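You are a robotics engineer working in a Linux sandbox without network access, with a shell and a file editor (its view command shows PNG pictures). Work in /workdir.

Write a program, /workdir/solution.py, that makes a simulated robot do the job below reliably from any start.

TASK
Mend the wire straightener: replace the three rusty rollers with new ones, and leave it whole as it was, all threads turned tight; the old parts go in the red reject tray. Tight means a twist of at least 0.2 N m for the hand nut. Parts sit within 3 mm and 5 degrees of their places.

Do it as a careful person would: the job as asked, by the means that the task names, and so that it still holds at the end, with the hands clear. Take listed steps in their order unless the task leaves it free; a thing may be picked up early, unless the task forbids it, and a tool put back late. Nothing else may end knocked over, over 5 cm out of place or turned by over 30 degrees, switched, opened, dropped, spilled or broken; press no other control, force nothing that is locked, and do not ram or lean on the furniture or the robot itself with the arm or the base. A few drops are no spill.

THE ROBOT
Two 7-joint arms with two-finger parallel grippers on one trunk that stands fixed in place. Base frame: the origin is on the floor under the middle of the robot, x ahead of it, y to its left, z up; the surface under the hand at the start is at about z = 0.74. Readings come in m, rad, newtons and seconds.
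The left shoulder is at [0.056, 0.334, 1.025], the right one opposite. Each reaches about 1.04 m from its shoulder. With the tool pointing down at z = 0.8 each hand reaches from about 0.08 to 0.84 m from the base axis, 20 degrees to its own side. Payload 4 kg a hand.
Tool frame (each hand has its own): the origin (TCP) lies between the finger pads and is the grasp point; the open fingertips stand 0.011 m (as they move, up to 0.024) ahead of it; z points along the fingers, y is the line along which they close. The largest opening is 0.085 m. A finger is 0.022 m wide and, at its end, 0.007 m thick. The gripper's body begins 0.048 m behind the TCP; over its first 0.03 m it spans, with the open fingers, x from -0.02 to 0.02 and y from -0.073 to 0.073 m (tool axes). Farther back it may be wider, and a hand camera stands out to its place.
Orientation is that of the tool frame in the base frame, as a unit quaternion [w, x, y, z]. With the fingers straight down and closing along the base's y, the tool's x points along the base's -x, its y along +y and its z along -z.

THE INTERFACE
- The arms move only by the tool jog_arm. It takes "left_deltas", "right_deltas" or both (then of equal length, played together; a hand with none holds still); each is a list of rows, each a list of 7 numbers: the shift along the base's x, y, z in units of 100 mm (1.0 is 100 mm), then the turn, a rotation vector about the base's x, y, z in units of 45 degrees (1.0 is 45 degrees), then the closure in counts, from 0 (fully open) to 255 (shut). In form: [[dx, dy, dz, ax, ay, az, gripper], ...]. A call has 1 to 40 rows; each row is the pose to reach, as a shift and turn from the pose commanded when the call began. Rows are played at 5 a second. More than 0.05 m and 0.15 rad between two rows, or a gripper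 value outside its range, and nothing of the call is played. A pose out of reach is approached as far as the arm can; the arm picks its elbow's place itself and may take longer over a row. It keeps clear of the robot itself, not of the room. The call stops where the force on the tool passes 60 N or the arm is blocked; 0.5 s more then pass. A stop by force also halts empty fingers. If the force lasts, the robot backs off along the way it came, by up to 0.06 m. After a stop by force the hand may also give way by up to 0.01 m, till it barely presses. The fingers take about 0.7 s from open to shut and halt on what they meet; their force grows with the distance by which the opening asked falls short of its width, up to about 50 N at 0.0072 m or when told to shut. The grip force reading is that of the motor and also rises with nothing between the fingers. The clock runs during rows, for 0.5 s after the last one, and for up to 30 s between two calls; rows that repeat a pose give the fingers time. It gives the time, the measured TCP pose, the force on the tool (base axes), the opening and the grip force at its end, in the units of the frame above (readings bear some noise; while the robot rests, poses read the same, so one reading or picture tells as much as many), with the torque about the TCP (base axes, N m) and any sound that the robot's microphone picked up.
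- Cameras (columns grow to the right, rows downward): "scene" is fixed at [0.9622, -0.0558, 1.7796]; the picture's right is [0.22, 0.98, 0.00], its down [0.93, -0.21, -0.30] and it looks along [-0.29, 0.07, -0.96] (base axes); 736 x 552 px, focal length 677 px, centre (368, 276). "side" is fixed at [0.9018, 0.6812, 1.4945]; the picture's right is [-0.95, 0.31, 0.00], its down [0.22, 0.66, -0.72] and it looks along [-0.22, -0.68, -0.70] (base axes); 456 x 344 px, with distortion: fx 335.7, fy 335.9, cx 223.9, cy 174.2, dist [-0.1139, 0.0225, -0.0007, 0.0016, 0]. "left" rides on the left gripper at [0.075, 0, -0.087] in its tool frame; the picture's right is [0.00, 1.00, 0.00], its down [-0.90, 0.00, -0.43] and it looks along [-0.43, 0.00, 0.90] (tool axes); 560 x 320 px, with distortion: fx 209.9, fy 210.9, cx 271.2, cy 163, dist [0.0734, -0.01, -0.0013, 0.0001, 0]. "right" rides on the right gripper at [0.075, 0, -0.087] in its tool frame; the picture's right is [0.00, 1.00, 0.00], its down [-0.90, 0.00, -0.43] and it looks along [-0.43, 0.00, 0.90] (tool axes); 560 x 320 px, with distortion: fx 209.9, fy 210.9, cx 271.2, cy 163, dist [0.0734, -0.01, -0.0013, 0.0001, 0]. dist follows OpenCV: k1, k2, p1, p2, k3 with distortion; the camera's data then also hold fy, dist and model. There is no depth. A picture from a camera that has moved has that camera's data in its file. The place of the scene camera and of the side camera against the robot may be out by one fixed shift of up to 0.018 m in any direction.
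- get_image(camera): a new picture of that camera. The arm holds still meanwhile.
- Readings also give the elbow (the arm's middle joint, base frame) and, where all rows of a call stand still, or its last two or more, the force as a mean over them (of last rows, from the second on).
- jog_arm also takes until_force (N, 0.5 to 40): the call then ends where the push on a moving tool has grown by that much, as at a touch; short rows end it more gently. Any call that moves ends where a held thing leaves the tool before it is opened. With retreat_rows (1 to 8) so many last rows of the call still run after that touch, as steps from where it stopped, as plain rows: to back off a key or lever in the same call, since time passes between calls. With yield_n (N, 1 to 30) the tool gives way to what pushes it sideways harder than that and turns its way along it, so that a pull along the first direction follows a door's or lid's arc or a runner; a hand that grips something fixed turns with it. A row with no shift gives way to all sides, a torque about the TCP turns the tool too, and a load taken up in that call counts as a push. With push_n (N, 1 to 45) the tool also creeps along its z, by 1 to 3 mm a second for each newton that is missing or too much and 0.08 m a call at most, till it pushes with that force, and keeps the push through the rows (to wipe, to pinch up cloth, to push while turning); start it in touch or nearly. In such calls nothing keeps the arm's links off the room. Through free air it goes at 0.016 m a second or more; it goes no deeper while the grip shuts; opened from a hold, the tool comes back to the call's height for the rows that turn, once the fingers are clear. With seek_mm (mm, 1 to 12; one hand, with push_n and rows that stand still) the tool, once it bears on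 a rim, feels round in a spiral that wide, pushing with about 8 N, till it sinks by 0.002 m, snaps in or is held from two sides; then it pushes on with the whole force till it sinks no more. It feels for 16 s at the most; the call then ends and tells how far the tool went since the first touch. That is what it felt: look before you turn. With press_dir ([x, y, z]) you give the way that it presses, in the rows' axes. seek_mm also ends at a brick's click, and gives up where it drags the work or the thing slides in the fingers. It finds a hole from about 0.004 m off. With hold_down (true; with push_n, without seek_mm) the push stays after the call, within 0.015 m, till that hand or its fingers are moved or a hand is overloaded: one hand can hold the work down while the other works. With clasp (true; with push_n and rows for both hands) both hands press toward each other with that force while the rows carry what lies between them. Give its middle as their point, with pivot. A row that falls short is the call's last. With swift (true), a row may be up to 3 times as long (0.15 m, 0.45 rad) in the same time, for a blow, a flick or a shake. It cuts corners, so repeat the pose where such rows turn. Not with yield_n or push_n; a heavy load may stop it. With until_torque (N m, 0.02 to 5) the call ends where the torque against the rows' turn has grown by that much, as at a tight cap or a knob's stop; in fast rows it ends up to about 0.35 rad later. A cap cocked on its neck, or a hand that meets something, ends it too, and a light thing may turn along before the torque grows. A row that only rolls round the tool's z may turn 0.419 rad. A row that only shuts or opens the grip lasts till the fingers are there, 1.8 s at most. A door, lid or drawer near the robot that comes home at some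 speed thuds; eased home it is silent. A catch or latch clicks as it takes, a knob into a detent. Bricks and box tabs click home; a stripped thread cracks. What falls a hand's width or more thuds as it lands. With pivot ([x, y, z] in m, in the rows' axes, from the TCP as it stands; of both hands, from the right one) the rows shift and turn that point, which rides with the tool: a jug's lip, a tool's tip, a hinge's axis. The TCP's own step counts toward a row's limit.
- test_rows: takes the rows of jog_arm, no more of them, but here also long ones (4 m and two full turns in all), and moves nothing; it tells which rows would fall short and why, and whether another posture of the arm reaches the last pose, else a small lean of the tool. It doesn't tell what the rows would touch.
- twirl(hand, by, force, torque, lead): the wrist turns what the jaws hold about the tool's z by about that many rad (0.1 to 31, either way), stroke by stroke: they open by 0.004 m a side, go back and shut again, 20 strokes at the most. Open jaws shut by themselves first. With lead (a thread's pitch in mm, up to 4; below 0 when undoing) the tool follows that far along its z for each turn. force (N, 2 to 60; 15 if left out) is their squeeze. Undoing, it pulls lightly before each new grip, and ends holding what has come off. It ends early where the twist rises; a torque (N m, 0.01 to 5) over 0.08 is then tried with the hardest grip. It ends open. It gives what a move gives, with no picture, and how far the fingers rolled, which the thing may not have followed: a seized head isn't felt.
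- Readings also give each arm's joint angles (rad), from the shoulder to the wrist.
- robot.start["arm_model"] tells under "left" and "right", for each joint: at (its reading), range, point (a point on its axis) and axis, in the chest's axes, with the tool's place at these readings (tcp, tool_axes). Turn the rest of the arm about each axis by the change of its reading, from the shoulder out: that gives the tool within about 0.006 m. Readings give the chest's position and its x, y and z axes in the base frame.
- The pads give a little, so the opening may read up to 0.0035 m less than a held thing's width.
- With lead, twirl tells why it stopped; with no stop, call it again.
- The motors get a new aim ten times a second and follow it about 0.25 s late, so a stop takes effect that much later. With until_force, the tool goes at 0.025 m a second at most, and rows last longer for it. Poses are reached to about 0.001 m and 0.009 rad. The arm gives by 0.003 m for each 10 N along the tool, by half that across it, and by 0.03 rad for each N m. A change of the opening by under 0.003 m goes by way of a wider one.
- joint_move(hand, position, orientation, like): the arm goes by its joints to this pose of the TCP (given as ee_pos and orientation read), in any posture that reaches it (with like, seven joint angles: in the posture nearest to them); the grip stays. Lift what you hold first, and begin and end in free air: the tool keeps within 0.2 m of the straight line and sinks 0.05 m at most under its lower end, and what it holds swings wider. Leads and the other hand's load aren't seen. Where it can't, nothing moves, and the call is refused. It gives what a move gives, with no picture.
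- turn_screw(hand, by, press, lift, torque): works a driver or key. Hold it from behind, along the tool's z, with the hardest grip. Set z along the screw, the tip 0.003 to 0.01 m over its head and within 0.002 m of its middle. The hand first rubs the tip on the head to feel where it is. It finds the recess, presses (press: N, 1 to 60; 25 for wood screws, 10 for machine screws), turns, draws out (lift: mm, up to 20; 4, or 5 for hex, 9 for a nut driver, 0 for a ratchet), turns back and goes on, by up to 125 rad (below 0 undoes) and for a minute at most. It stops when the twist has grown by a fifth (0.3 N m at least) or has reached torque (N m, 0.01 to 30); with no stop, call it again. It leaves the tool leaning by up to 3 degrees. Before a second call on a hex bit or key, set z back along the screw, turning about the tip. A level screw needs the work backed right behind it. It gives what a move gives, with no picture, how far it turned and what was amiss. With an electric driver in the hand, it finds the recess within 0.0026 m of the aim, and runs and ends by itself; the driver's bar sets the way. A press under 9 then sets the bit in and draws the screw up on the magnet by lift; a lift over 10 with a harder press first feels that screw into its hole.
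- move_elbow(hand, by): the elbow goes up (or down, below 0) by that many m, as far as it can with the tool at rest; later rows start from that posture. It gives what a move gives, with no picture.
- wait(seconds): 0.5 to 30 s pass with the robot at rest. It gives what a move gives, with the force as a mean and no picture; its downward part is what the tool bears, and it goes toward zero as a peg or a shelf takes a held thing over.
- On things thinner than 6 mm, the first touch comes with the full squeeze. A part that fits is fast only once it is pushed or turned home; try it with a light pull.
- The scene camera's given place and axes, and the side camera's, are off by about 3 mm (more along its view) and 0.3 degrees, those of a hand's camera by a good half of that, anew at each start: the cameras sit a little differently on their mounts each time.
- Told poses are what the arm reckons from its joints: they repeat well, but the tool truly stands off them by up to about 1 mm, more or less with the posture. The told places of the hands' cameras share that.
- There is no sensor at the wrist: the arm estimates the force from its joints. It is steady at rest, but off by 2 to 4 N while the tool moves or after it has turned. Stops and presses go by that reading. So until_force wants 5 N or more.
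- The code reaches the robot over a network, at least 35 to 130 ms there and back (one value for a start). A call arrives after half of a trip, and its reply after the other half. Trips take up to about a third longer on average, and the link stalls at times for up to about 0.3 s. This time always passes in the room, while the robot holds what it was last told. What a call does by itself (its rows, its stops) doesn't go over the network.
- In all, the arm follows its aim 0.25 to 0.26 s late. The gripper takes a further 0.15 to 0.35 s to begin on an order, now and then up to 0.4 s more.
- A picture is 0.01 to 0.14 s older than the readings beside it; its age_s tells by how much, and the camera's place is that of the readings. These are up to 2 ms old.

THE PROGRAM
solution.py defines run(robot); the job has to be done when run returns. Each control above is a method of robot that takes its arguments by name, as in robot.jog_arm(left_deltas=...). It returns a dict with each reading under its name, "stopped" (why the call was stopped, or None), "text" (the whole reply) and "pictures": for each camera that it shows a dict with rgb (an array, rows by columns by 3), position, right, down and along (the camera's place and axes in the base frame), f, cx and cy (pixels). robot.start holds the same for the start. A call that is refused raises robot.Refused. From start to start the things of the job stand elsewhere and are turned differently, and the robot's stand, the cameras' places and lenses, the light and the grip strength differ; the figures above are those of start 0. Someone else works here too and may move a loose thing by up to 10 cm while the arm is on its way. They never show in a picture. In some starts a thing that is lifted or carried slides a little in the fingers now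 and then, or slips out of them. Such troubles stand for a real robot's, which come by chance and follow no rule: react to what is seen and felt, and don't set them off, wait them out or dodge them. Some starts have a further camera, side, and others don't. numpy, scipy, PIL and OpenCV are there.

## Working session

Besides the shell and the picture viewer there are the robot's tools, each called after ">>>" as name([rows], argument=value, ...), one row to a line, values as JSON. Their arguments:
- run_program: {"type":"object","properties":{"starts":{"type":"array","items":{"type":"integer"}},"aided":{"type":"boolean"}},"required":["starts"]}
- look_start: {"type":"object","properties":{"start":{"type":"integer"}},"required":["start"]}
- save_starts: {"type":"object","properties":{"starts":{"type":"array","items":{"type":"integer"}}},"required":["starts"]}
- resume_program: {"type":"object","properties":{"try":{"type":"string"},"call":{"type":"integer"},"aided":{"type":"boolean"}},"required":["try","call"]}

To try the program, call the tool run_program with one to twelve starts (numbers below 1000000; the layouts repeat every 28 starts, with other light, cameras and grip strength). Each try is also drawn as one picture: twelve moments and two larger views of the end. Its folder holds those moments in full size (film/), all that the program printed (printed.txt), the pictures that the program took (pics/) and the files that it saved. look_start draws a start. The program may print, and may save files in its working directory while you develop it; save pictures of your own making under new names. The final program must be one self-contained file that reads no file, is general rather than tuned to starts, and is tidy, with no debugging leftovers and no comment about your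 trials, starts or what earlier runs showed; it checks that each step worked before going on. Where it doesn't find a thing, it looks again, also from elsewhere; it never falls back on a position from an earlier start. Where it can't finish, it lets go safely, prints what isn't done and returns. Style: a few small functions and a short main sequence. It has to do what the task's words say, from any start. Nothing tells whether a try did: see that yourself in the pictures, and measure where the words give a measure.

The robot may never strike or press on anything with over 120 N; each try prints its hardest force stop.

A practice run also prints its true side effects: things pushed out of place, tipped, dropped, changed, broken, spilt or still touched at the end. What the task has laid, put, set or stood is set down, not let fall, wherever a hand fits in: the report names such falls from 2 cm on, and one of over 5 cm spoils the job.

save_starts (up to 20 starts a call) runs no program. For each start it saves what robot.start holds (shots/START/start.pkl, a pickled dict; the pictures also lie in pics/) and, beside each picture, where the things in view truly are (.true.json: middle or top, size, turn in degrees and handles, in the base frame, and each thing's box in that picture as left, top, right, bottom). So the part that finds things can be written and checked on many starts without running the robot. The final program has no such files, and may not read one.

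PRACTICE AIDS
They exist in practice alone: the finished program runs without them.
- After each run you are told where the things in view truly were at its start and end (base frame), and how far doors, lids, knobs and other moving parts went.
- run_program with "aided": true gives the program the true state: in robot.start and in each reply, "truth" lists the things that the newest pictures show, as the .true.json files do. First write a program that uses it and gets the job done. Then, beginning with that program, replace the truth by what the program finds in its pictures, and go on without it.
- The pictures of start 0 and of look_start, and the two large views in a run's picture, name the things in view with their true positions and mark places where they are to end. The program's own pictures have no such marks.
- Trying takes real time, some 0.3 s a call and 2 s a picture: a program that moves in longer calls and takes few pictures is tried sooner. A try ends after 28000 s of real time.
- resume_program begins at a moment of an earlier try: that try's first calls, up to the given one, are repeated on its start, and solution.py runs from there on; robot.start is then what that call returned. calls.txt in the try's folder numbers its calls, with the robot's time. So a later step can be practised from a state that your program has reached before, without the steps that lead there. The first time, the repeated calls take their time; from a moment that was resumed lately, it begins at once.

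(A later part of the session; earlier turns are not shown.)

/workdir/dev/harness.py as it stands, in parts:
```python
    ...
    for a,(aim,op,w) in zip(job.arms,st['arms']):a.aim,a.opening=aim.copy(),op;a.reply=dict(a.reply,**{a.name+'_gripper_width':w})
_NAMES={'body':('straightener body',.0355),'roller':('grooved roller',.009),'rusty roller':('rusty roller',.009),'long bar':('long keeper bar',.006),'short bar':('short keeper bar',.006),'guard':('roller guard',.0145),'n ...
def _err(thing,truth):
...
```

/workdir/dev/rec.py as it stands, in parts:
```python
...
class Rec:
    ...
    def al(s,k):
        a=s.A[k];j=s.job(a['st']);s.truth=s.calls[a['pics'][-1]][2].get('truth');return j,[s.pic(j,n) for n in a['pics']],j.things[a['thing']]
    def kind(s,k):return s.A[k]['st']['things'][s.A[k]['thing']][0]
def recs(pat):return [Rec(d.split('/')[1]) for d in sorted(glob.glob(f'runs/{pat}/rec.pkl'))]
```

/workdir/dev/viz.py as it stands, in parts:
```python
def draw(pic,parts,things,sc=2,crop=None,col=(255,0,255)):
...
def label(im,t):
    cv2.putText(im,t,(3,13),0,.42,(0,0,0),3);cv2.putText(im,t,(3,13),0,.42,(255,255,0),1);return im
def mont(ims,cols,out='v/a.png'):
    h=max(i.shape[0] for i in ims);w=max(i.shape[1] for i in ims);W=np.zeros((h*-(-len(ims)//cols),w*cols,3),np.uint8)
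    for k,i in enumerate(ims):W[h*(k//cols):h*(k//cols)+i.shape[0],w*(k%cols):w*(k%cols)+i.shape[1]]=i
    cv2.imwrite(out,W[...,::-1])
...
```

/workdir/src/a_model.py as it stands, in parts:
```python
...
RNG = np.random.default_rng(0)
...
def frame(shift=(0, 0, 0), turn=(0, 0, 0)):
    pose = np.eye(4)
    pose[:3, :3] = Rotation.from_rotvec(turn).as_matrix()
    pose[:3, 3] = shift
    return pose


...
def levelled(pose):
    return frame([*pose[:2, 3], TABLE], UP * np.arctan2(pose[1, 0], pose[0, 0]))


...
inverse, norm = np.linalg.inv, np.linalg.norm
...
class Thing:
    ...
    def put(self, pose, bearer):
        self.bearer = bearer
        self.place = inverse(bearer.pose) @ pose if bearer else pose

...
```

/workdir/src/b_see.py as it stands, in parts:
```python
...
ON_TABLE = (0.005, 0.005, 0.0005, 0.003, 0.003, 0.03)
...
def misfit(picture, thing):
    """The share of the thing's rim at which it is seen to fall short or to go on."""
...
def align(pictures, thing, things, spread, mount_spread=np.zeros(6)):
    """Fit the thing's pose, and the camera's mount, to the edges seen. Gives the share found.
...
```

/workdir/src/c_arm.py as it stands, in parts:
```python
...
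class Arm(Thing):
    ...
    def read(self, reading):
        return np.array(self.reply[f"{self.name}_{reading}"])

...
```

```bash
cd /workdir && sed -n 413,500p runs/013_start20/log.txt | cut -c1-220; cat runs/013_start20/printed.txt | cut -c1-300 | head -40
```

```text
== STEP screw_on nut 16 call 316
317 t682 r1478 S notice_changes<put_together<<module> PIC
318 t689 r1486 L travel<reach_for<take n12  [560.7 179.9 817.1] w85.2 F [ 0.3 -2.   0.5] Tz -0.06 
319 t689 r1487 L reach_for<take<screw_on PIC
    align#74 look<reach_for<take nut q0.84 moved [ 0.1  0.1 -0. ] [-0. -0. -0.] err [ 0.3 -1.4 -0.   0.   0.   0. ] cpu 0.1
320 t691 r1488 L travel<seize<take n2  [560.5 179.8 801.7] w36.8 F [-0.8 -2.5 -0.4] Tz -0.24 
321 t692 r1490 L seize<take<screw_on n7 {'until_force': 15} [560.5 179.7 767. ] w36.8 F [ 1.  -1.2  0.2] Tz 0.11 
322 t694 r1491 L grip<seize<take n1  [560.4 179.8 766.9] w25.2 F [ 0.6 -0.8  0.5] Tz 0.02 
323 t695 r1493 L rise<seize<take n3  [560.1 179.1 787. ] w25.2 F [ 0.4  0.5 -1.9] Tz 0.04 
324 t697 r1496 L travel<screw_on<put_together n7  [698.  196.  859.7] w25.2 F [ 0.7  0.9 -0.2] Tz 0.20 
325 t697 r1497 L slide_on<screw_on<put_together PIC
    align#75 slide_on<screw_on<put_together nut q0.80 moved [-1.6 -1.  -0.7] [ 0.1 -1.  -0. ] err [-0.9 -0.8 -0.9  0.   1.   0. ] cpu 0.1
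    align#76 look<slide_on<screw_on body q0.71 moved [ 0.6 -0.2 -0.5] [-0.4 -0.2  0.2] err [-0.2 -2.1  0.  -0.1  0.4  0. ] cpu 0.5
326 t699 r1500 L settle<slide_on<screw_on n1  [699.6 196.6 843.2] w25.2 F [-0.1  1.3 -1.4] Tz 0.20 
327 t700 r1507 L rise<lower<slide_on n4 {'until_force': 8} [699.1 197.2 834.1] w25.2 F [-0.9 -0.1 -2.3] Tz -0.02 STOP stopped in row 4 (left hand): the force on the tool changed by as much as was asked; the commanded pos
328 t702 r1510 L grip<screw_on<put_together n1  [700.  196.5 836.7] w37.2 F [-0.6  0.2  1. ] Tz -0.04 
329 t702 r1511 L settle<screw_on<put_together n1  [697.2 195.2 836.5] w37.2 F [ 2.3 -0.8  0.9] Tz 0.08 
330 t703 r1512 L settle<screw_on<put_together n1  [697.5 195.9 832.4] w37.2 F [-0.4 -0.9  0.2] Tz 0.03 
331 t704 r1513 L grip<turn<screw_on n1  [697.5 195.9 832.4] w23.2 F [-0.1 -0.6 -0.1] Tz -0.01 
332 t707 r1517 L turn<screw_on<put_together n8  [697.6 195.7 835.6] w23.2 F [-1.3  3.7 -2.3] Tz -0.17 
== RETRY STEP Trouble('the nut could not be turned (it is not in the fingers)')
333 t709 r1518 L grip<empty_hands<empty_hands n1  [697.7 195.2 835.3] w31.2 F [-2.   4.7 -0.5] Tz -0.32 
334 t710 r1519 L rise<empty_hands<empty_hands n3  [697.3 195.3 865.2] w31.2 F [-0.7  4.9 -2. ] Tz -0.13 
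335 t710 r1521 S notice_changes<put_together<<module> PIC
336 t718 r1530 L travel<unscrew<screw_on n25  [696.9 195.1 877.9] w84.8 F [ 1.5 -0.8  1.8] Tz -0.15 
337 t718 r1531 L unscrew<screw_on<put_together PIC
    align#77 look<unscrew<screw_on body q0.67 moved [-0.1  0.5 -0.2] [-0.6 -0.  -0.2] err [ 0.4 -2.1  0.3 -0.4  0.6  0. ] cpu 0.5
338 t721 r1536 L travel<go_home<find n12  [ 549.9  499.8 1102.7] w84.8 F [ 0.3 -1.9 -1. ] Tz -0.15 
339 t721 r1537 S find<look<unscrew PIC
    align#78 spot<spot<find body q0.82 moved [ 1.5  0.7 -0. ] [-0.1  0.1 -0.2] err [ 0.1  0.3  0.5 -0.6  0.1  0. ] cpu 0.4
    align#79 spot<spot<find body q0.51 moved [ 4.1 -2.   0. ] [0.1 0.  0.2] err [ 1.6  5.9  0.5 -0.2  0.1  0. ] cpu 0.4
    align#80 spot<spot<find body q0.49 moved [-0.1  1.  -0.1] [-0.   0.  -0.1] err [ 1.2 19.9  0.4 -0.5  0.   0. ] cpu 0.4
    align#81 spot<spot<find body q0.61 moved [10.2 -1.1  0. ] [-0.  -0.  -0.2] err [ 1.7 30.   0.5 -0.6  0.   0. ] cpu 0.4
    align#82 spot<spot<find body q0.48 moved [ 4.5  2.1 -0. ] [-0.2 -0.   0.1] err [  0.7 -20.7   0.5  -0.2   0.2   0. ] cpu 0.4
    align#83 spot<spot<find body q0.62 moved [-14.   -0.6  -0.1] [ 0.  -0.  -0.3] err [ -1.3 -30.1   0.4  -0.7   0.    0. ] cpu 0.4
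    spot body True [692.   53.3 740. ] err [ 0.1  0.3  0.5 -0.6  0.1  0. ]
== RETRY STEP Trouble('the straightener has moved')
340 t721 r1545 S notice_changes<put_together<<module> PIC
341 t729 r1553 L travel<unscrew<screw_on n12  [698.8 197.6 879.5] w84.8 F [ 0.2  0.9 -0.3] Tz -0.15 
342 t729 r1554 L unscrew<screw_on<put_together PIC
    align#84 look<unscrew<screw_on body q0.66 moved [2.3 0.2 0. ] [-0.5  0.   0.2] err [ 0.4 -2.   0.5 -0.3  0.5  0. ] cpu 0.4
343 t733 r1559 L travel<go_home<find n12  [ 549.5  500.6 1100.9] w84.8 F [ 0.9  0.1 -0.2] Tz -0.27 
344 t733 r1560 S find<look<unscrew PIC
    align#85 spot<spot<find body q0.82 moved [ 1.3  0.9 -0. ] [-0.1  0.1 -0.3] err [ 0.1  0.2  0.5 -0.6  0.1  0. ] cpu 0.4
    align#86 spot<spot<find body q0.52 moved [-2.2 -1.5 -0. ] [-0.  -0.1 -0.3] err [ 0.6 -0.6  0.5 -0.5  0.1  0. ] cpu 0.4
    align#87 spot<spot<find body q0.50 moved [-0.1  1.5 -0.1] [ 0.   0.  -0.2] err [ 1.5 19.7  0.4 -0.5  0.   0. ] cpu 0.4
    align#88 spot<spot<find body q0.62 moved [10.8 -1.2 -0.1] [ 0.  -0.  -0.3] err [ 1.6 30.4  0.4 -0.6  0.   0. ] cpu 0.4
    align#89 spot<spot<find body q0.50 moved [ 0.5  1.6 -0. ] [ 0.1  0.  -0.2] err [  0.  -16.8   0.5  -0.5   0.1   0. ] cpu 0.4
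    align#90 spot<spot<find body q0.62 moved [-13.8  -0.9  -0.1] [ 0.  -0.  -0.3] err [ -1.1 -30.1   0.4  -0.5   0.    0. ] cpu 0.4
    spot body True [692.   53.3 740. ] err [ 0.1  0.2  0.5 -0.6  0.1  0. ]
== RETRY STEP Trouble('the straightener has moved')
345 t733 r1568 S notice_changes<put_together<<module> PIC
346 t741 r1576 L travel<unscrew<screw_on n12  [698.5 198.4 876.5] w84.8 F [0.6 0.1 0.6] Tz -0.09 
347 t741 r1577 L unscrew<screw_on<put_together PIC
    align#91 look<unscrew<screw_on body q0.68 moved [ 2.4  0.1 -0.3] [-0.6  0.   0.2] err [ 0.4 -2.2  0.2 -0.4  0.6  0. ] cpu 0.5
348 t746 r1583 L unscrew<screw_on<put_together n11 {'until_force': 15} [698.8 196.3 826.6] w36.8 F [-1.  -0.8  0. ] Tz 0.11 
349 t749 r1590 L turn<unscrew<screw_on n7  [699.5 196.  826.8] w36.8 F [-2.   5.   0.3] Tz -0.06 
350 t750 r1595 L grip<turn<unscrew n1  [698.  197.6 826.5] w7.6 F [-2.8  7.6 -1. ] Tz -0.07 
351 t756 r1628 L turn<unscrew<screw_on n14  [699.2 196.3 827.5] w7.6 F [ 0.   5.9 -2.6] Tz -0.16 
== RETRY STEP Trouble('the nut could not be turned (it is not in the fingers)')
352 t757 r1632 L grip<empty_hands<empty_hands n1  [699.  195.7 827.3] w15.2 F [-0.7  3.8 -1.8] Tz -0.14 
353 t758 r1633 L rise<empty_hands<empty_hands n3  [698.5 196.1 857.9] w15.2 F [-0.7  4.2 -0.6] Tz -0.05 
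354 t758 r1635 S notice_changes<put_together<<module> PIC
355 t766 r1643 L travel<unscrew<screw_on n25  [698.6 195.7 876.8] w85.2 F [ 0.1 -0.6  0.8] Tz -0.05 
356 t766 r1644 L unscrew<screw_on<put_together PIC
    align#92 look<unscrew<screw_on body q0.64 moved [-0.1  0.1 -0.1] [-0.5  0.1 -0. ] err [ 0.4 -2.1  0.4 -0.4  0.5  0. ] cpu 0.4
357 t770 r1648 L travel<go_home<find n12  [ 550.6  500.6 1100.2] w85.2 F [0.4 1.  0.6] Tz -0.03 
358 t770 r1649 S find<look<unscrew PIC
    align#93 spot<spot<find body q0.51 moved [ 6.1 -0.8 -0. ] [ 0.   0.  -0.3] err [ 1.4 22.2  0.5 -0.1  0.   0. ] cpu 0.3
    align#94 spot<spot<find body q0.64 moved [ 3.2  1.1 -0. ] [ 0.  -0.1 -0.5] err [ 1.4 31.4  0.5 -0.3  0.1  0. ] cpu 0.3
    align#95 spot<spot<find body q0.46 moved [-3.7  0.2  0. ] [ 0.  -0.  -0.9] err [ 3.3 49.9  0.5 -0.8  0.   0. ] cpu 0.3
    align#96 spot<spot<find body q0.46 moved [ 8.   0.3 -0. ] [ 0.  -0.  -0.4] err [ 3.  54.2  0.5 -0.3  0.   0. ] cpu 0.3
    align#97 spot<spot<find body q0.82 moved [10.  -1.5 -0.1] [-0.1  0.1 -0.7] err [ 0.   0.3  0.4 -0.5  0.1  0. ] cpu 0.3
    align#98 spot<spot<find body q0.48 moved [ 5.9  1.1 -0.1] [ 0.  -0.  -0.7] err [ 1.  16.2  0.4 -0.6  0.   0. ] cpu 0.3
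    spot body True [692.   53.3 739.9] err [ 0.   0.3  0.4 -0.5  0.1  0. ]
== RETRY STEP Trouble('the straightener has moved')
359 t770 r1654 S notice_changes<put_together<<module> PIC
360 t777 r1660 L travel<unscrew<screw_on n12  [698.4 197.6 876.3] w85.2 F [-0.4 -0.1  1.4] Tz 0.00 
361 t777 r1661 L unscrew<screw_on<put_together PIC
    align#99 look<unscrew<screw_on body q0.65 moved [ 2.4  0.1 -0.4] [-0.5  0.1  0.1] err [ 0.2 -2.1  0.1 -0.5  0.5  0. ] cpu 0.4
362 t781 r1665 L travel<go_home<find n12  [ 550.3  500.6 1100.8] w85.2 F [-0.5  0.4  0.7] Tz 0.00 
363 t781 r1666 S find<look<unscrew PIC
    align#100 spot<spot<find body q0.82 moved [ 0.6  0.7 -0. ] [-0.   0.1 -0.3] err [ 0.1  0.3  0.5 -0.5  0.1  0. ] cpu 0.3
    align#101 spot<spot<find body q0.50 moved [-0.7 -2.3  0.1] [ 0.2 -0.   0.3] err [1.7 0.2 0.6 0.1 0.2 0. ] cpu 0.3
    align#102 spot<spot<find body q0.51 moved [-3.5  1.3  0. ] [-0.   0.   0.1] err [ 1.5 22.4  0.5 -0.1  0.   0. ] cpu 0.3
    align#103 spot<spot<find body q0.60 moved [10.6 -1.2  0. ] [ 0.   0.  -0.4] err [ 1.7 29.5  0.5 -0.6  0.   0. ] cpu 0.3
    align#104 spot<spot<find body q0.48 moved [ 4.6  2.3 -0. ] [-0.2  0.  -0.1] err [  0.8 -21.8   0.5  -0.3   0.2   0. ] cpu 0.3
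    align#105 spot<spot<find body q0.63 moved [-13.3  -0.7  -0.1] [ 0.  -0.  -0.3] err [ -1.1 -30.4   0.4  -0.5   0.    0. ] cpu 0.3
Stopped: the straightener has moved. Not done: put_together, go_home
```

```bash
cd /workdir && cat dev/rec.py dev/viz.py; ls runs/013_start20/pics | tail -22; grep -n "^32[0-9]\|^33[0-9]" runs/013_start20/calls.txt | cut -c1-250
```

```text
# offline access to recorded runs: R=Rec('008_start8'); job,pics,thing=R.al(k)
import pickle,glob,time,json,sys,re
for f in sorted(glob.glob('src/*.py'))+['dev/viz.py']:exec(compile(open(f).read(),f,'exec'))
_h=open('dev/harness.py').read();exec(_h[_h.index('def _restore'):_h.index('_align=align')])
np.set_printoptions(precision=2,suppress=True,linewidth=200)
def unpack(v):return dict(v,rgb=cv2.imdecode(np.frombuffer(v['rgb'],np.uint8),1))
class Rec:
    def __init__(s,name):
        s.name=name;s.d=pickle.load(open(f'runs/{name}/rec.pkl','rb'));s.start=s.d['start'];s.A=s.d['al'];s.calls=s.d['calls']
    def job(s,st):
        j=Job(s);_restore(j,st);j.bare=s.d['states'][list(s.d['states'])[-1]]['bare'];return j
    def pic(s,j,n):
        (cam,v),=s.calls[n][2]['pictures'].items()
        return Picture(unpack(v),{'left':j.arms[0].mount,'right':j.arms[1].mount,'scene':j.scene_mount}[cam],s.hands(n))
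    def hands(s,n):
        j=Job(s);r=next(c[2] for c in s.calls[n::-1]+[(0,0,s.start)] if c[2] and 'left_ee_pos' in c[2])
        for a in j.arms:a.note(r)
        return j.arms
    def al(s,k):
        a=s.A[k];j=s.job(a['st']);s.truth=s.calls[a['pics'][-1]][2].get('truth');return j,[s.pic(j,n) for n in a['pics']],j.things[a['thing']]
    def kind(s,k):return s.A[k]['st']['things'][s.A[k]['thing']][0]
def recs(pat):return [Rec(d.split('/')[1]) for d in sorted(glob.glob(f'runs/{pat}/rec.pkl'))]
def draw(pic,parts,things,sc=2,crop=None,col=(255,0,255)):
    im=cv2.resize(np.uint8(pic.data['rgb']),None,fx=sc,fy=sc,interpolation=cv2.INTER_CUBIC)
    im=np.uint8(255*(im/255.)**0.75)
    for t in parts:
        P,_=visible_edges(pic,[t],things)
        for u,v in (pic.pixels(P)+.5)*sc-.5:cv2.circle(im,(int(round(u*16)),int(round(v*16))),10 if sc>2 else 4,col,-1,cv2.LINE_AA,4)
    if crop is not None:
        u,v=(pic.pixels(parts[0].pose[:3,3]+UP*.01)*sc).astype(int);w,h=crop
        im=np.pad(im,((h,h),(w,w),(0,0)));u=int(np.clip(u,0,im.shape[1]-2*w));v=int(np.clip(v,0,im.shape[0]-2*h));im=im[v+h//2:v+h//2+h,u+w//2:u+w//2+w]
    return np.ascontiguousarray(im)
def label(im,t):
    cv2.putText(im,t,(3,13),0,.42,(0,0,0),3);cv2.putText(im,t,(3,13),0,.42,(255,255,0),1);return im
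def mont(ims,cols,out='v/a.png'):
    h=max(i.shape[0] for i in ims);w=max(i.shape[1] for i in ims);W=np.zeros((h*-(-len(ims)//cols),w*cols,3),np.uint8)
    for k,i in enumerate(ims):W[h*(k//cols):h*(k//cols)+i.shape[0],w*(k%cols):w*(k%cols)+i.shape[1]]=i
    cv2.imwrite(out,W[...,::-1])
def plan(job,sc=420):
    px=lambda P:np.int32(np.c_[(P[:,1]+.75)*sc,(P[:,0]-.2)*sc])
    im=np.full((int(.95*sc),int(1.5*sc),3),40,np.uint8)
    if job.bare is not None:
        for u,v in px(GRID[job.bare>0]):im[v-1:v+2,u-1:u+2]=(40,90,60)
    C={'body':(60,60,255),'tray':(255,0,0),'sheet':(255,255,255),'board':(200,140,60),'hand':(255,0,255),'guard':(0,255,255),'rusty roller':(255,120,0)}
    for t in job.things:
        for p in t.prisms:cv2.polylines(im,[cv2.convexHull(px(carried(t.pose,skin(p))))],True,C.get(t.kind,(220,220,120)),1)
    return im
373_scene.json
373_scene.png
375_left.json
375_left.png
377_scene.json
377_scene.png
378_scene.json
378_scene.png
380_left.json
380_left.png
387_scene.json
387_scene.png
389_left.json
389_left.png
391_scene.json
391_scene.png
392_scene.json
392_scene.png
394_left.json
394_left.png
396_scene.json
396_scene.png
320:320 690.6 s jog_arm
321:321 692.5 s jog_arm
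322:322 693.7 s jog_arm
323:323 694.9 s jog_arm
324:324 697.0 s jog_arm
325:325 697.0 s get_image
326:326 698.6 s jog_arm
327:327 700.3 s jog_arm
328:328 701.5 s jog_arm
329:329 702.2 s jog_arm
330:330 703.0 s jog_arm
331:331 704.1 s jog_arm
332:332 707.4 s jog_arm
333:333 708.8 s jog_arm
334:334 709.9 s jog_arm
335:335 710.0 s get_image
336:336 717.6 s jog_arm
337:337 717.7 s get_image
338:338 721.2 s jog_arm
339:339 721.3 s get_image
```

```bash
cd /workdir && cat > t.py <<'E'
exec(open('dev/rec.py').read())
R=Rec('013_start20');ims=[]
for k in (75,76,77):
    j,p,t=R.al(k);t.put(R.A[k]['pose'],t.bearer)
    ims.append(label(draw(p[0],[t]+[x for x in j.things if x.bearer is t],j.things,2),str(k)))
    if k==75: ims.append(draw(p[0],[],j.things,2))
mont(ims,2)
for n in range(322,338):
    c=R.calls[n]
    tr=c[2].get('truth') or []
    print(n+1,c[0],[(np.array(t['centre'])*1000,t['tilt']) for t in tr if t['name']=='hand nut'], c[2].get('left_ee_pos'))
print(R.calls[326][2]['text'][:1200])
print([t for t in R.calls[324][2]['truth'] if 'body' in t['name']])
E
python3 t.py
```

```text
323 jog_arm [(array([560., 179., 768.]), 0), (array([ 650., -181.,  748.]), 0)] [0.5601, 0.1791, 0.787]
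324 jog_arm [(array([697., 196., 841.]), 0), (array([ 650., -181.,  748.]), 0)] [0.698, 0.196, 0.8597]
325 get_image [(array([697., 196., 841.]), 0), (array([ 650., -181.,  748.]), 0)] None
326 jog_arm [(array([699., 197., 824.]), 1), (array([ 650., -181.,  748.]), 0)] [0.6996, 0.1966, 0.8432]
327 jog_arm [(array([698., 198., 815.]), 0), (array([ 650., -181.,  748.]), 0)] [0.6991, 0.1972, 0.8341]
328 jog_arm [(array([725., 175., 808.]), 180), (array([ 650., -181.,  748.]), 0)] [0.7, 0.1965, 0.8367]
329 jog_arm [(array([725., 175., 808.]), 180), (array([ 650., -181.,  748.]), 0)] [0.6972, 0.1952, 0.8365]
330 jog_arm [(array([725., 175., 808.]), 180), (array([ 650., -181.,  748.]), 0)] [0.6975, 0.1959, 0.8324]
331 jog_arm [(array([725., 175., 808.]), 180), (array([ 650., -181.,  748.]), 0)] [0.6975, 0.1959, 0.8324]
332 jog_arm [(array([725., 175., 808.]), 180), (array([ 650., -181.,  748.]), 0)] [0.6976, 0.1957, 0.8356]
333 jog_arm [(array([725., 175., 808.]), 180), (array([ 650., -181.,  748.]), 0)] [0.6977, 0.1952, 0.8353]
334 jog_arm [(array([725., 175., 808.]), 180), (array([ 650., -181.,  748.]), 0)] [0.6973, 0.1953, 0.8652]
335 get_image [(array([725., 175., 808.]), 180), (array([ 650., -181.,  748.]), 0)] None
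336 jog_arm [(array([725., 175., 808.]), 180), (array([ 650., -181.,  748.]), 0)] [0.6969, 0.1951, 0.8779]
337 get_image [(array([725., 175., 808.]), 180), (array([ 650., -181.,  748.]), 0)] None
338 jog_arm [(array([725., 175., 808.]), 180), (array([ 650., -181.,  748.]), 0)] [0.5499, 0.4998, 1.1027]
clock: 700.3
left_ee_pos: [0.6991, 0.1972, 0.8341]
left_orientation: [0.004, 0.995, -0.103, -0.009]
left_force: [-0.9, -0.1, -2.3]
left_ft_torque: [0.32, 0.01, -0.02]
left_gripper_width: 0.0252
left_gripper_force: 36.2
left_joint angles: [0.206, 1.025, 0.019, 0.869, -0.026, 1.265, 0.019]
left_elbow: [0.413, 0.262, 1.243]
right_ee_pos: [0.5496, -0.4997, 1.0997]
right_orientation: [-0.072, 0.926, 0.236, 0.284]
right_force: [0.8, -0.5, 1.2]
right_ft_torque: [0.1, 0.1, -0.07]
right_gripper_width: 0.0852
right_gripper_force: 0.1
right_joint angles: [-1.424, 0.6, -1.339, 1.503, 0.213, 1.014, 0.703]
right_elbow: [0.0839, -0.562, 1.375]
left joints allow a turn about the tool's z of: [3.316, -3.316]
chest position: [0.0001, 0.0001, 1.025]
chest axes: [[1.0, 0.0, -0.0001], [0.0, 1.0, 0.0], [0.0001, 0.0, 1.0]]
stopped in row 4 (left hand): the force on the tool changed by as much as was asked; the commanded pose now lies on the row's line, as far along as the tool got
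[{'name': 'straightener body', 'centre': [0.692, 0.053, 0.775], 'size': [0.32, 0.1, 0.071], 'yaw': -92.0, 'tilt': 0, 'foot_top_z': [0.74, 0.811]}]
```

View /workdir/v/a.png

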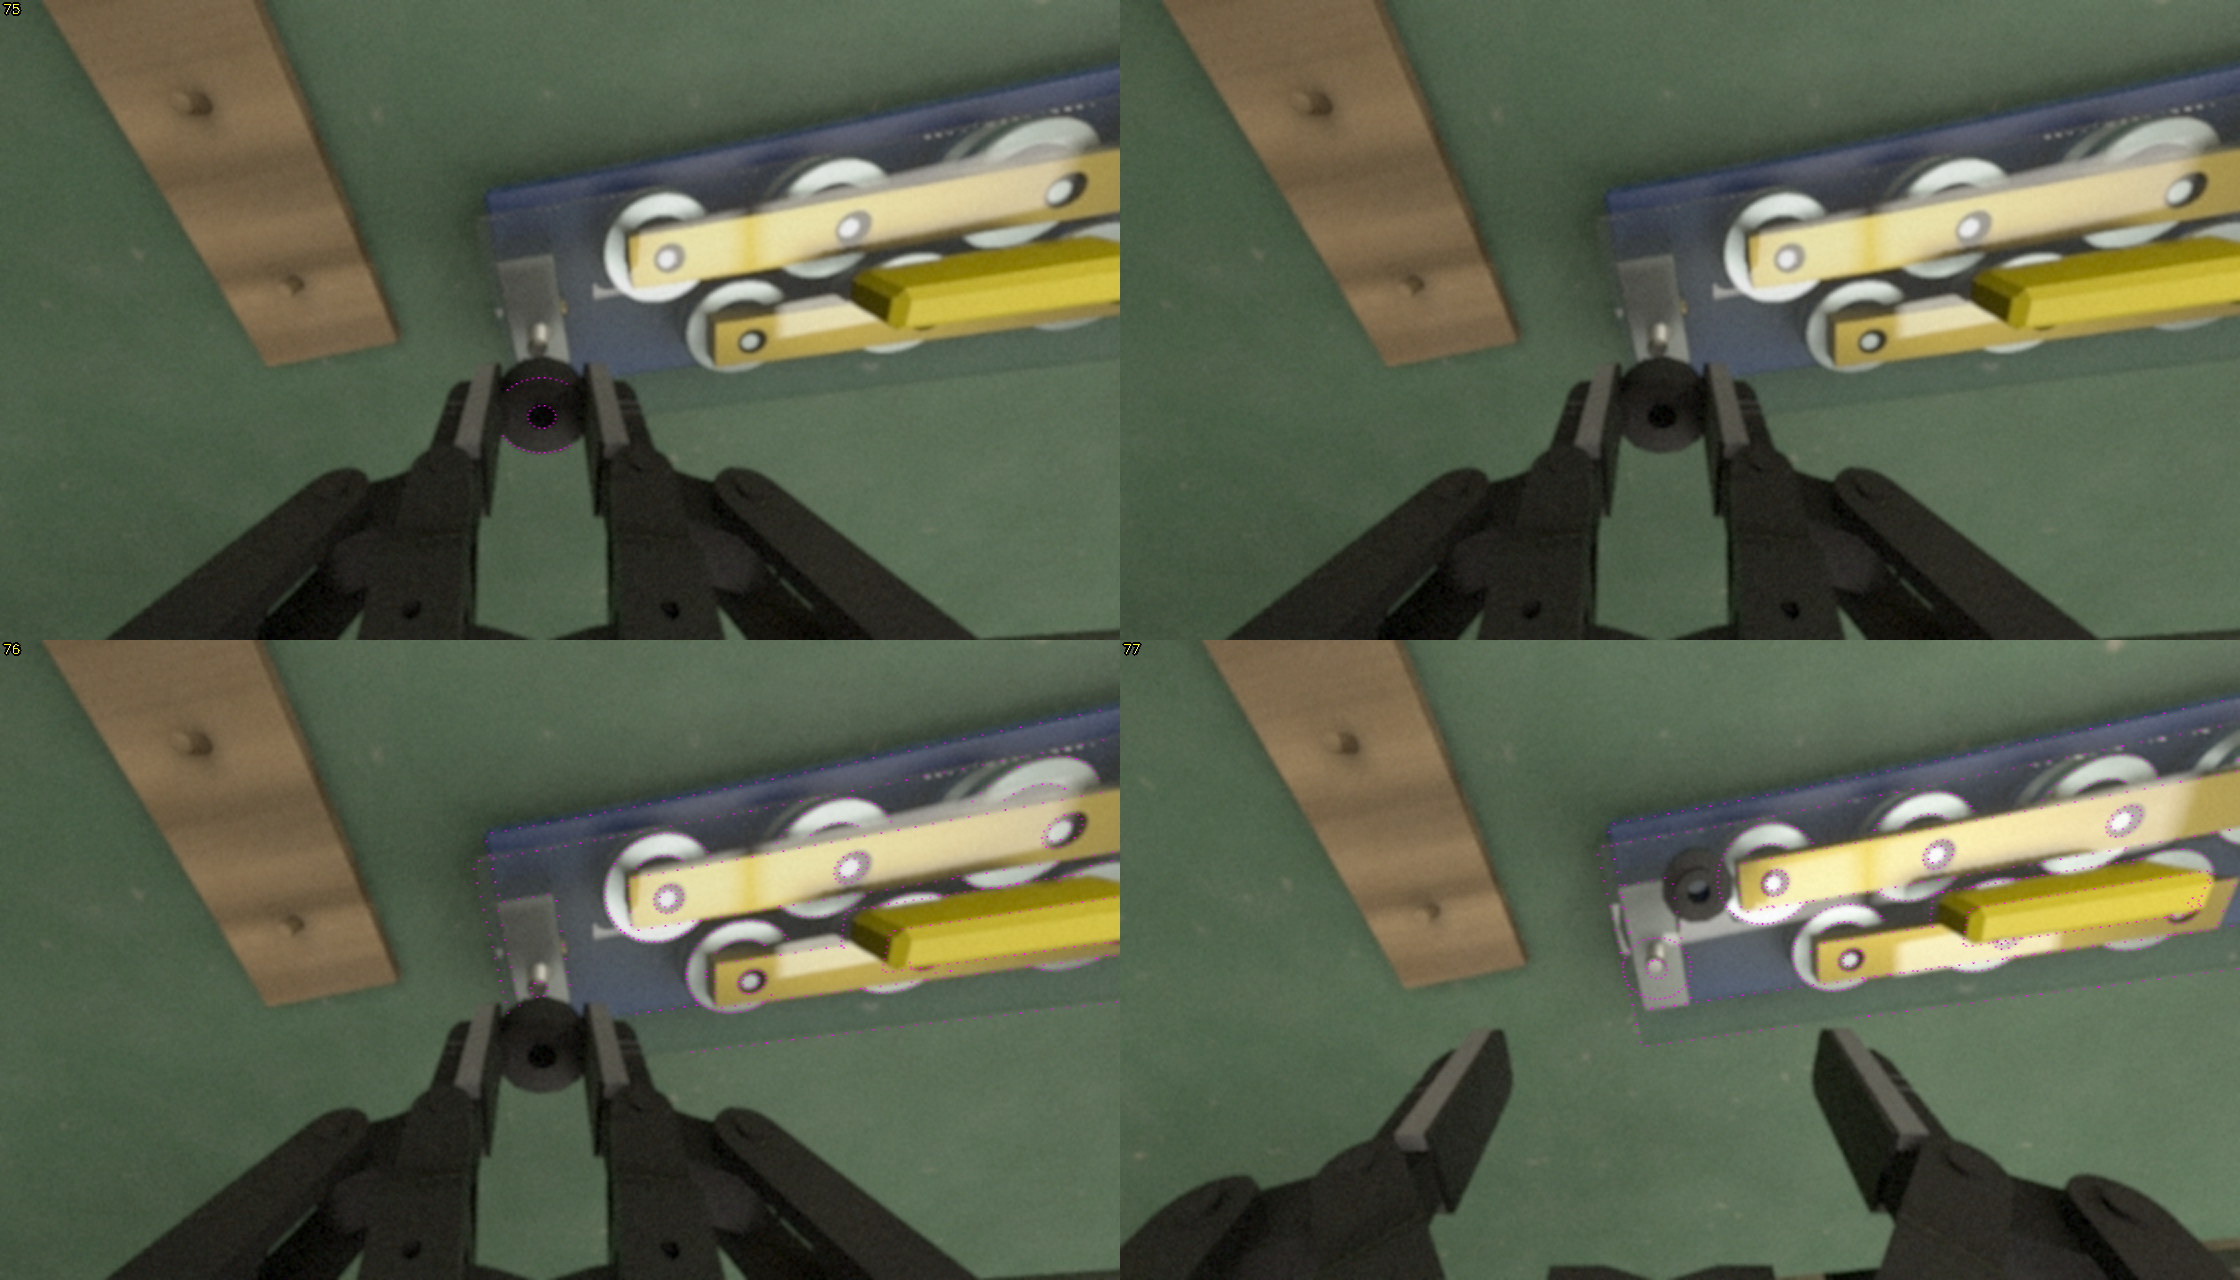

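```bash
cd /workdir && for d in runs/013_* runs/009_*; do echo -n "$d body q: "; grep "look<.* body q" $d/log.txt | sed 's/.* q\([0-9.]*\) .*/\1/' | sort | tr '\n' ' ' | cut -c1-110; echo; done
cat > t.py <<'E'
exec(open('dev/rec.py').read())
out=[]
for R in recs('013_start*'):
    ks=[k for k,a in enumerate(R.A) if R.kind(k)=='body' and a['who'].startswith('look<')]
    for k in ks[::2]:
        j,p,t=R.al(k);P=R.A[k]['pose']
        for rep in range(2):
            a=RNG.uniform(0,6.3);d=RNG.uniform(.02,.1)
            sh=[d*np.cos(a),d*np.sin(a),0] if rep else [RNG.choice([-1,1])*RNG.choice([.031,.062]),RNG.normal()*.003,0]
            t.put(levelled(P)@frame(sh),None);b=t.pose
            q=align(p,t,j.things,ON_TABLE);out.append((rep,q,misfit(p[0],t),norm((t.pose-b)[:2,3])*1000,norm((t.pose-P)[:2,3])*1000,R.A[k]['q']))
o=np.array(out);o=o[o[:,4]>5]
for rep in (0,1):
    x=o[o[:,0]==rep];print(rep,len(x));print(x[np.argsort(-x[:,1])][:12])
E
python3 t.py
```

```text
runs/013_start0 body q: 0.77 

runs/013_start1 body q: 0.69 0.73 0.76 0.76 0.76 0.77 0.78 0.79 0.80 0.81 0.81 0.82 0.83 0.83 0.84 0.84 0.84 0.84 0.85 0.86 0.86 0.86 

runs/013_start14 body q: 0.73 0.74 0.75 0.75 0.76 0.76 0.77 0.77 0.79 0.81 0.81 0.82 0.82 0.83 0.84 0.85 0.85 0.85 0.87 0.87 0.87 0.88 

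runs/013_start16 body q: 0.71 0.72 0.72 0.74 0.75 0.76 0.77 0.78 0.79 0.80 0.80 0.81 0.82 0.82 0.82 0.82 0.83 0.84 0.85 0.86 0.86 0.87 

runs/013_start2 body q: 0.69 0.74 0.74 0.75 0.76 0.77 0.79 0.80 0.84 0.84 0.85 0.86 0.86 0.86 0.86 0.86 0.86 0.87 0.87 0.87 0.88 0.88 

runs/013_start20 body q: 0.64 0.65 0.66 0.67 0.68 0.71 0.71 0.74 0.75 0.75 0.78 0.79 0.80 0.82 0.82 0.83 0.83 0.83 0.84 0.84 0.86 0.86 

runs/013_start22 body q: 0.71 0.74 0.75 0.77 0.78 0.79 0.79 0.80 0.81 0.83 0.84 0.84 0.84 0.84 0.86 0.86 0.87 0.87 0.87 0.88 0.88 0.88 

runs/013_start4 body q: 0.71 0.74 0.74 0.74 0.76 0.77 0.78 0.79 0.80 0.81 0.81 0.84 0.84 0.85 0.85 0.86 0.86 0.87 0.87 0.87 0.88 0.88 

runs/009_start1 body q: 0.78 0.81 

runs/009_start14 body q: 0.76 0.77 0.78 0.88 0.89 

runs/009_start27 body q: 0.71 0.72 0.72 0.73 0.74 0.75 0.75 0.76 0.77 0.78 0.79 0.80 0.82 0.82 0.83 0.83 0.85 0.85 0.85 0.85 0.85 0.86 

runs/009_start9 body q: 0.71 0.77 0.78 0.79 0.79 0.80 0.80 0.81 0.81 0.81 0.82 0.82 0.83 0.84 0.85 0.85 0.85 0.85 0.86 0.86 0.87 0.89 

0 93
[[ 0.    0.85  0.    4.96 62.    0.87]
 [ 0.    0.83  0.01  0.79 61.97  0.89]
 [ 0.    0.82  0.01  2.7  61.91  0.86]
 [ 0.    0.8   0.01  5.39 61.97  0.83]
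 [ 0.    0.77  0.05  2.49 61.83  0.85]
 [ 0.    0.77  0.1   1.84 62.28  0.88]
 [ 0.    0.77  0.05  1.87 62.09  0.86]
 [ 0.    0.75  0.06  1.96 62.02  0.82]
 [ 0.    0.75  0.01  2.1  61.93  0.83]
 [ 0.    0.74  0.07  6.88 61.86  0.86]
 [ 0.    0.71  0.06  0.31 62.3   0.81]
 [ 0.    0.7   0.1   3.31 61.66  0.83]]
1 93
[[ 1.    0.55  0.41 13.5  50.57  0.83]
 [ 1.    0.51  0.34  8.3  50.24  0.82]
 [ 1.    0.48  0.01  8.14 81.71  0.75]
 [ 1.    0.47  0.07 13.64 18.95  0.8 ]
 [ 1.    0.47  0.55  4.06 50.38  0.87]
 [ 1.    0.46  0.09 10.84 27.86  0.74]
 [ 1.    0.46  0.23  3.51 95.57  0.75]
 [ 1.    0.45  0.53  7.59 50.94  0.87]
 [ 1.    0.45  0.01  7.83 85.1   0.87]
 [ 1.    0.45  0.05 15.29 34.42  0.79]
 [ 1.    0.44  0.1  11.18 56.02  0.76]
 [ 1.    0.44  0.08  6.88 27.61  0.76]]
```

```bash
cd /workdir && sed -n 422,470p runs/013_start16/log.txt | cut -c1-200; echo; sed -n 355,395p runs/013_start4/log.txt | cut -c1-200
```

```text
322 t745 r1624 S notice_changes<put_together<<module> PIC
323 t751 r1630 R travel<reach_for<take n15  [ 620.3 -599.9  822.4] w85.2 F [-0.1 -0.9 -1.6] Tz -0.15 
324 t751 r1631 R reach_for<take<refit PIC
    align#76 look<reach_for<take guard q0.61 moved [ 0.1 -0.  -0.3] [-0.1 -0.   0. ] err [ 0.   0.4  0.2 -0.2  0.1  0. ] cpu 0.1
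325 t753 r1633 R travel<seize<take n2  [ 621.1 -599.4  807.4] w34.8 F [ 0.4 -1.2 -0.6] Tz -0.09 
326 t755 r1634 R seize<take<refit n7 {'until_force': 15} [ 620.9 -599.5  771.3] w34.8 F [-0.2  0.4 -0.7] Tz 0.09 
327 t757 r1636 R grip<seize<take n1  [ 620.9 -599.6  772.7] w13.9 F [ 0.2  1.1 -2. ] Tz 0.14 
328 t758 r1638 R rise<seize<take n3  [ 620.8 -599.2  792.5] w13.9 F [ 0.2  1.5 -2.6] Tz 0.04 
329 t761 r1644 R travel<carry_over<refit n17  [ 644.1 -419.4  847.2] w0.0 F [-0.3  4.1  0.9] Tz -0.13 STOP stopped in row 8 (right hand): the held thing left the tool; the commanded pose is now the me
== RETRY STEP Slipped('a part slipped from the fingers')
330 t763 r1645 R grip<empty_hands<empty_hands n1  [ 643.1 -423.2  846.9] w7.9 F [-0.4  1.1  0.7] Tz -0.08 
331 t764 r1646 R rise<empty_hands<empty_hands n3  [ 643.4 -422.9  876.6] w7.9 F [-1.6  1.1  0.1] Tz -0.15 
332 t766 r1648 R travel<go_home<find_fallen n8  [ 550.6 -500.  1099.8] w7.9 F [ 0.   1.3 -0.4] Tz -0.27 
333 t766 r1649 S find_fallen<put_together<<module> PIC
334 t770 r1653 R travel<photograph<find_fallen n10  [ 633.5 -551.6  889.8] w84.8 F [-1.1  1.   1. ] Tz 0.06 
335 t770 r1653 R photograph<find_fallen<put_together PIC
336 t774 r1657 R travel<photograph<find_fallen n16  [ 633.9 -551.5  889.9] w84.8 F [-0.5  2.1 -0.2] Tz 0.03 
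337 t774 r1658 R photograph<find_fallen<put_together PIC
338 t777 r1662 R travel<photograph<find_fallen n16  [ 633.9 -551.1  890.2] w84.8 F [-1.   2.1  1.1] Tz -0.01 
339 t777 r1663 R photograph<find_fallen<put_together PIC
    align#77 refine<best<fits guard q0.55 moved [ 0.5  1.2 -0.1] [ 0.5 -0.1 -1.2] err [ 0.5  0.4  0.4 -0.   0.5  0. ] cpu 0.2
    align#78 refine<best<fits guard q0.54 moved [ 0.6  0.9 -1.5] [ 0.1 -1.1 -1.7] err [0.7 0.3 0.6 0.  0.5 0. ] cpu 0.2
340 t777 r1668 S notice_changes<put_together<<module> PIC
341 t787 r1675 R travel<reach_for<take n22  [ 629.7 -554.9  822.3] w84.8 F [ 0.4  0.5 -0.7] Tz 0.00 
342 t787 r1676 R reach_for<take<refit PIC
    align#79 look<reach_for<take guard q0.60 moved [ 0.4 -0.3  0. ] [ 0.2 -0.  -0.1] err [ 0.1  0.4  0.5 -0.1  0.2  0. ] cpu 0.1
343 t789 r1678 R travel<seize<take n2  [ 629.  -554.3  807.4] w34.8 F [-0.1  0.5  0.3] Tz 0.12 
344 t791 r1679 R seize<take<refit n7 {'until_force': 15} [ 629.3 -554.6  772. ] w34.8 F [-1.7  0.8 -1.2] Tz 0.03 
345 t792 r1681 R grip<seize<take n1  [ 629.3 -554.6  772.1] w13.9 F [-1.   0.6 -1.1] Tz -0.08 
346 t793 r1682 R rise<seize<take n3  [ 628.9 -554.   792.6] w13.9 F [-1.2  0.1 -3.4] Tz -0.07 
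347 t798 r1691 R travel<carry_over<refit n20  [632.4 -74.4 862.1] w13.9 F [-0.3  1.8 -1.8] Tz 0.09 
348 t798 r1692 R slide_on<refit<put_together PIC
    align#80 slide_on<refit<put_together guard q0.59 moved [ 2.6 -0.2 -1.4] [-0.1  0.2 -0. ] err [ 1.   2.4 -0.9  0.2  0.2  0. ] cpu 0.1
    align#81 look<slide_on<refit body q0.79 moved [-0.  -0.5  0.4] [ 0.1 -0.1 -0.1] err [ 0.8  0.8  0.9 -0.1  0.2  0. ] cpu 0.4
349 t800 r1694 R settle<slide_on<refit n1  [632.6 -77.2 849.1] w13.9 F [-1.   0.4 -1.4] Tz -0.18 
350 t802 r1702 R rise<lower<slide_on n8 {'until_force': 8} [632.5 -76.2 827.9] w13.9 F [0.1 3.3 2.4] Tz 0.10 
351 t804 r1706 R grip<let_go<refit n1  [632.5 -76.1 827.5] w35.2 F [-0.3  0.3 -0.3] Tz 0.16 
352 t805 r1708 R rise<let_go<refit n4  [633.2 -76.7 876.4] w35.2 F [0.8 0.7 0.5] Tz -0.02 
353 t807 r1709 R grip<let_go<refit n1  [632.5 -77.5 876.3] w85.2 F [0.1 0.5 0.9] Tz 0.00 
354 t807 r1710 R let_go<refit<put_together PIC
    align#82 look<let_go<refit body q0.78 moved [-0.   0.3 -0. ] [ 0.1 -0.1 -0. ] err [ 0.5  0.8  0.5 -0.1  0.2  0. ] cpu 0.5
    align#83 let_go<refit<put_together guard q0.70 moved [ 0.2 -0.1 -1.1] [-0.2 -0.1 -0.1] err [ 0.6  1.9 -0.6 -0.2  0.2  0. ] cpu 0.1
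== STEP screw_on nut 16 call 354
355 t807 r1713 S notice_changes<put_together<<module> PIC
356 t814 r1721 R travel<reach_for<take n14  [ 711.4 -420.6  816.3] w85.2 F [ 0.9 -0.8 -0.5] Tz 0.08 
357 t814 r1722 R reach_for<take<screw_on PIC
    align#84 look<reach_for<take nut q0.75 moved [0.2 0.1 0. ] [-0.  0. -0.] err [1.  0.2 0.  0.  0.  0. ] cpu 0.0
358 t815 r1723 R travel<seize<take n2  [ 711.  -419.8  801.2] w36.7 F [ 0.9 -0.1 -1.6] Tz 0.24 
359 t817 r1725 R seize<take<screw_on n7 {'until_force': 15} [ 711.6 -419.7  766.4] w36.7 F [-0.2  1.2  1. ] Tz 0.04 

277 t637 r1447 L reach_for<take<refit PIC
    align#59 look<reach_for<take roller q0.87 moved [-0.2 -0.2 -0.7] [ 0. -0.  0.] err [-0.8 -0.8 -0.7  0.   0.   0. ] cpu 0.1
278 t638 r1449 L travel<seize<take n2  [ 530.1 -149.8  798.1] w53.0 F [-0.8  1.8  0. ] Tz 0.01 
279 t640 r1451 L seize<take<refit n7 {'until_force': 15} [ 529.8 -149.7  763.7] w53.0 F [ 1.9 -0.4 -0.4] Tz 0.02 
280 t642 r1453 L grip<seize<take n1  [ 530.  -149.6  763.8] w42.5 F [ 2.  -0.1 -0.1] Tz -0.03 
281 t643 r1455 L rise<seize<take n3  [ 530.3 -149.9  784.1] w42.5 F [ 1.2 -1.7 -2.5] Tz 0.02 
282 t646 r1458 L travel<carry_over<refit n9  [616.5   1.7 833.4] w0.0 F [ 0.7  0.  -1.4] Tz 0.04 STOP stopped in row 8 (left hand): the held thing left the tool; the commanded pose is now the measured
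== RETRY STEP Slipped('a part slipped from the fingers')
283 t647 r1459 L grip<empty_hands<empty_hands n1  [614.   -1.8 833.3] w8.2 F [ 0.7 -1.3 -2.4] Tz 0.14 
284 t648 r1460 L rise<empty_hands<empty_hands n3  [613.8  -1.8 863.6] w8.2 F [ 0.1 -2.2 -0.8] Tz 0.08 
285 t652 r1464 L travel<go_home<find_fallen n15  [ 550.1  500.3 1099.9] w8.2 F [-1.3 -2.3  0.7] Tz 0.22 
286 t652 r1465 S find_fallen<swap_rollers<<module> PIC
287 t656 r1470 R travel<photograph<find_fallen n16  [ 554.9 -109.9  889.9] w85.3 F [ 0.8 -3.4 -0.9] Tz -0.06 
288 t656 r1471 R photograph<find_fallen<swap_rollers PIC
289 t660 r1475 R travel<photograph<find_fallen n16  [ 554.6 -110.4  889.8] w85.3 F [ 0.2 -1.5  0.1] Tz -0.25 
290 t660 r1476 R photograph<find_fallen<swap_rollers PIC
291 t664 r1480 R travel<photograph<find_fallen n16  [ 554.6 -110.   889.8] w85.3 F [ 1.5 -1.9  1.3] Tz -0.11 
292 t664 r1481 R photograph<find_fallen<swap_rollers PIC
    align#60 refine<best<fits roller q0.90 moved [-0.2 -0.  -0.8] [-0.2  0.3  0. ] err [ 0.8 -0.8 -0.8  0.   0.4  0. ] cpu 0.2
    align#61 refine<best<fits roller q0.90 moved [-0.8 -0.4 -0.2] [-0.8  3.   0. ] err [ 0.7 -0.8 -0.8  0.   0.3  0. ] cpu 0.2
    align#62 refine<best<fits roller q0.41 moved [-0.7 -1.5  0.2] [-3.   6.9  0.1] err [-1.2 -3.3 11.7  0.  87.   0. ] cpu 0.3
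293 t664 r1492 S notice_changes<swap_rollers<<module> PIC
294 t676 r1504 R travel<travel<reach_for n17  [ 550.  -499.7 1100. ] w85.3 F [ 0.8  0.2 -1.9] Tz 0.01 
295 t680 r1508 L travel<reach_for<take n18  [ 555.6 -110.1  812.2] w85.3 F [ 0.2 -0.8  0.5] Tz -0.05 
296 t680 r1510 L reach_for<take<refit PIC
    align#63 look<reach_for<take roller q0.87 moved [ 1.  -0.6 -0.7] [0. 0. 0.] err [-0.4 -1.1 -0.7  0.   0.   0. ] cpu 0.1
297 t682 r1512 L travel<seize<take n2  [ 554.5 -110.5  798. ] w53.0 F [ 1.3 -0.6  1.3] Tz 0.16 
298 t684 r1514 L seize<take<refit n7 {'until_force': 15} [ 554.7 -110.6  763.4] w53.0 F [-0.4 -1.4 -2.1] Tz 0.01 
299 t686 r1517 L grip<seize<take n1  [ 554.8 -110.3  763.3] w43.9 F [ 0.1 -1.6 -2.4] Tz -0.05 
300 t687 r1519 L rise<seize<take n3  [ 555.2 -110.1  783.6] w43.9 F [ 0.  -0.8 -5. ] Tz -0.13 
301 t690 r1524 L travel<carry_over<refit n8  [651.   45.1 837.5] w43.9 F [-1.5 -0.6 -2.2] Tz -0.16 
302 t690 r1526 L slide_on<refit<swap_rollers PIC
    align#64 slide_on<refit<swap_rollers roller q0.75 moved [-0.2 -0.9 -0.1] [ 0.  -0.5 -0. ] err [-0.9 -0.4 -0.6  0.   0.6  0. ] cpu 0.1
    align#65 look<slide_on<refit body q0.76 moved [-0.5 -0.9 -0.5] [-0.  -0.   0.1] err [-1.4 -0.6  0.  -0.3  0.   0. ] cpu 0.3
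303 t691 r1529 L settle<slide_on<refit n1  [651.2  45.7 821.2] w43.9 F [ 1.3 -1.2 -3.7] Tz -0.12 
304 t694 r1535 L rise<lower<slide_on n13 {'until_force': 8} [650.9  45.3 787.5] w43.9 F [-4.6  2.3  3.8] Tz -0.04 
305 t696 r1539 L grip<let_go<refit n1  [651.   45.3 787.5] w53.0 F [-2.9  1.1  0.9] Tz -0.06 
306 t698 r1540 L rise<let_go<refit n4  [650.9  45.9 834.9] w53.0 F [-2.2  0.  -0.7] Tz -0.09 
307 t699 r1542 L grip<let_go<refit n1  [650.9  45.8 834.9] w85.3 F [-1.8  0.4 -0.1] Tz -0.05 
308 t699 r1543 L let_go<refit<swap_rollers PIC
    align#66 look<let_go<refit body q0.84 moved [ 0.3  0.1 -0.7] [-0.  0.  0.] err [-1.2 -0.8 -0.2 -0.3  0.   0. ] cpu 0.4
```

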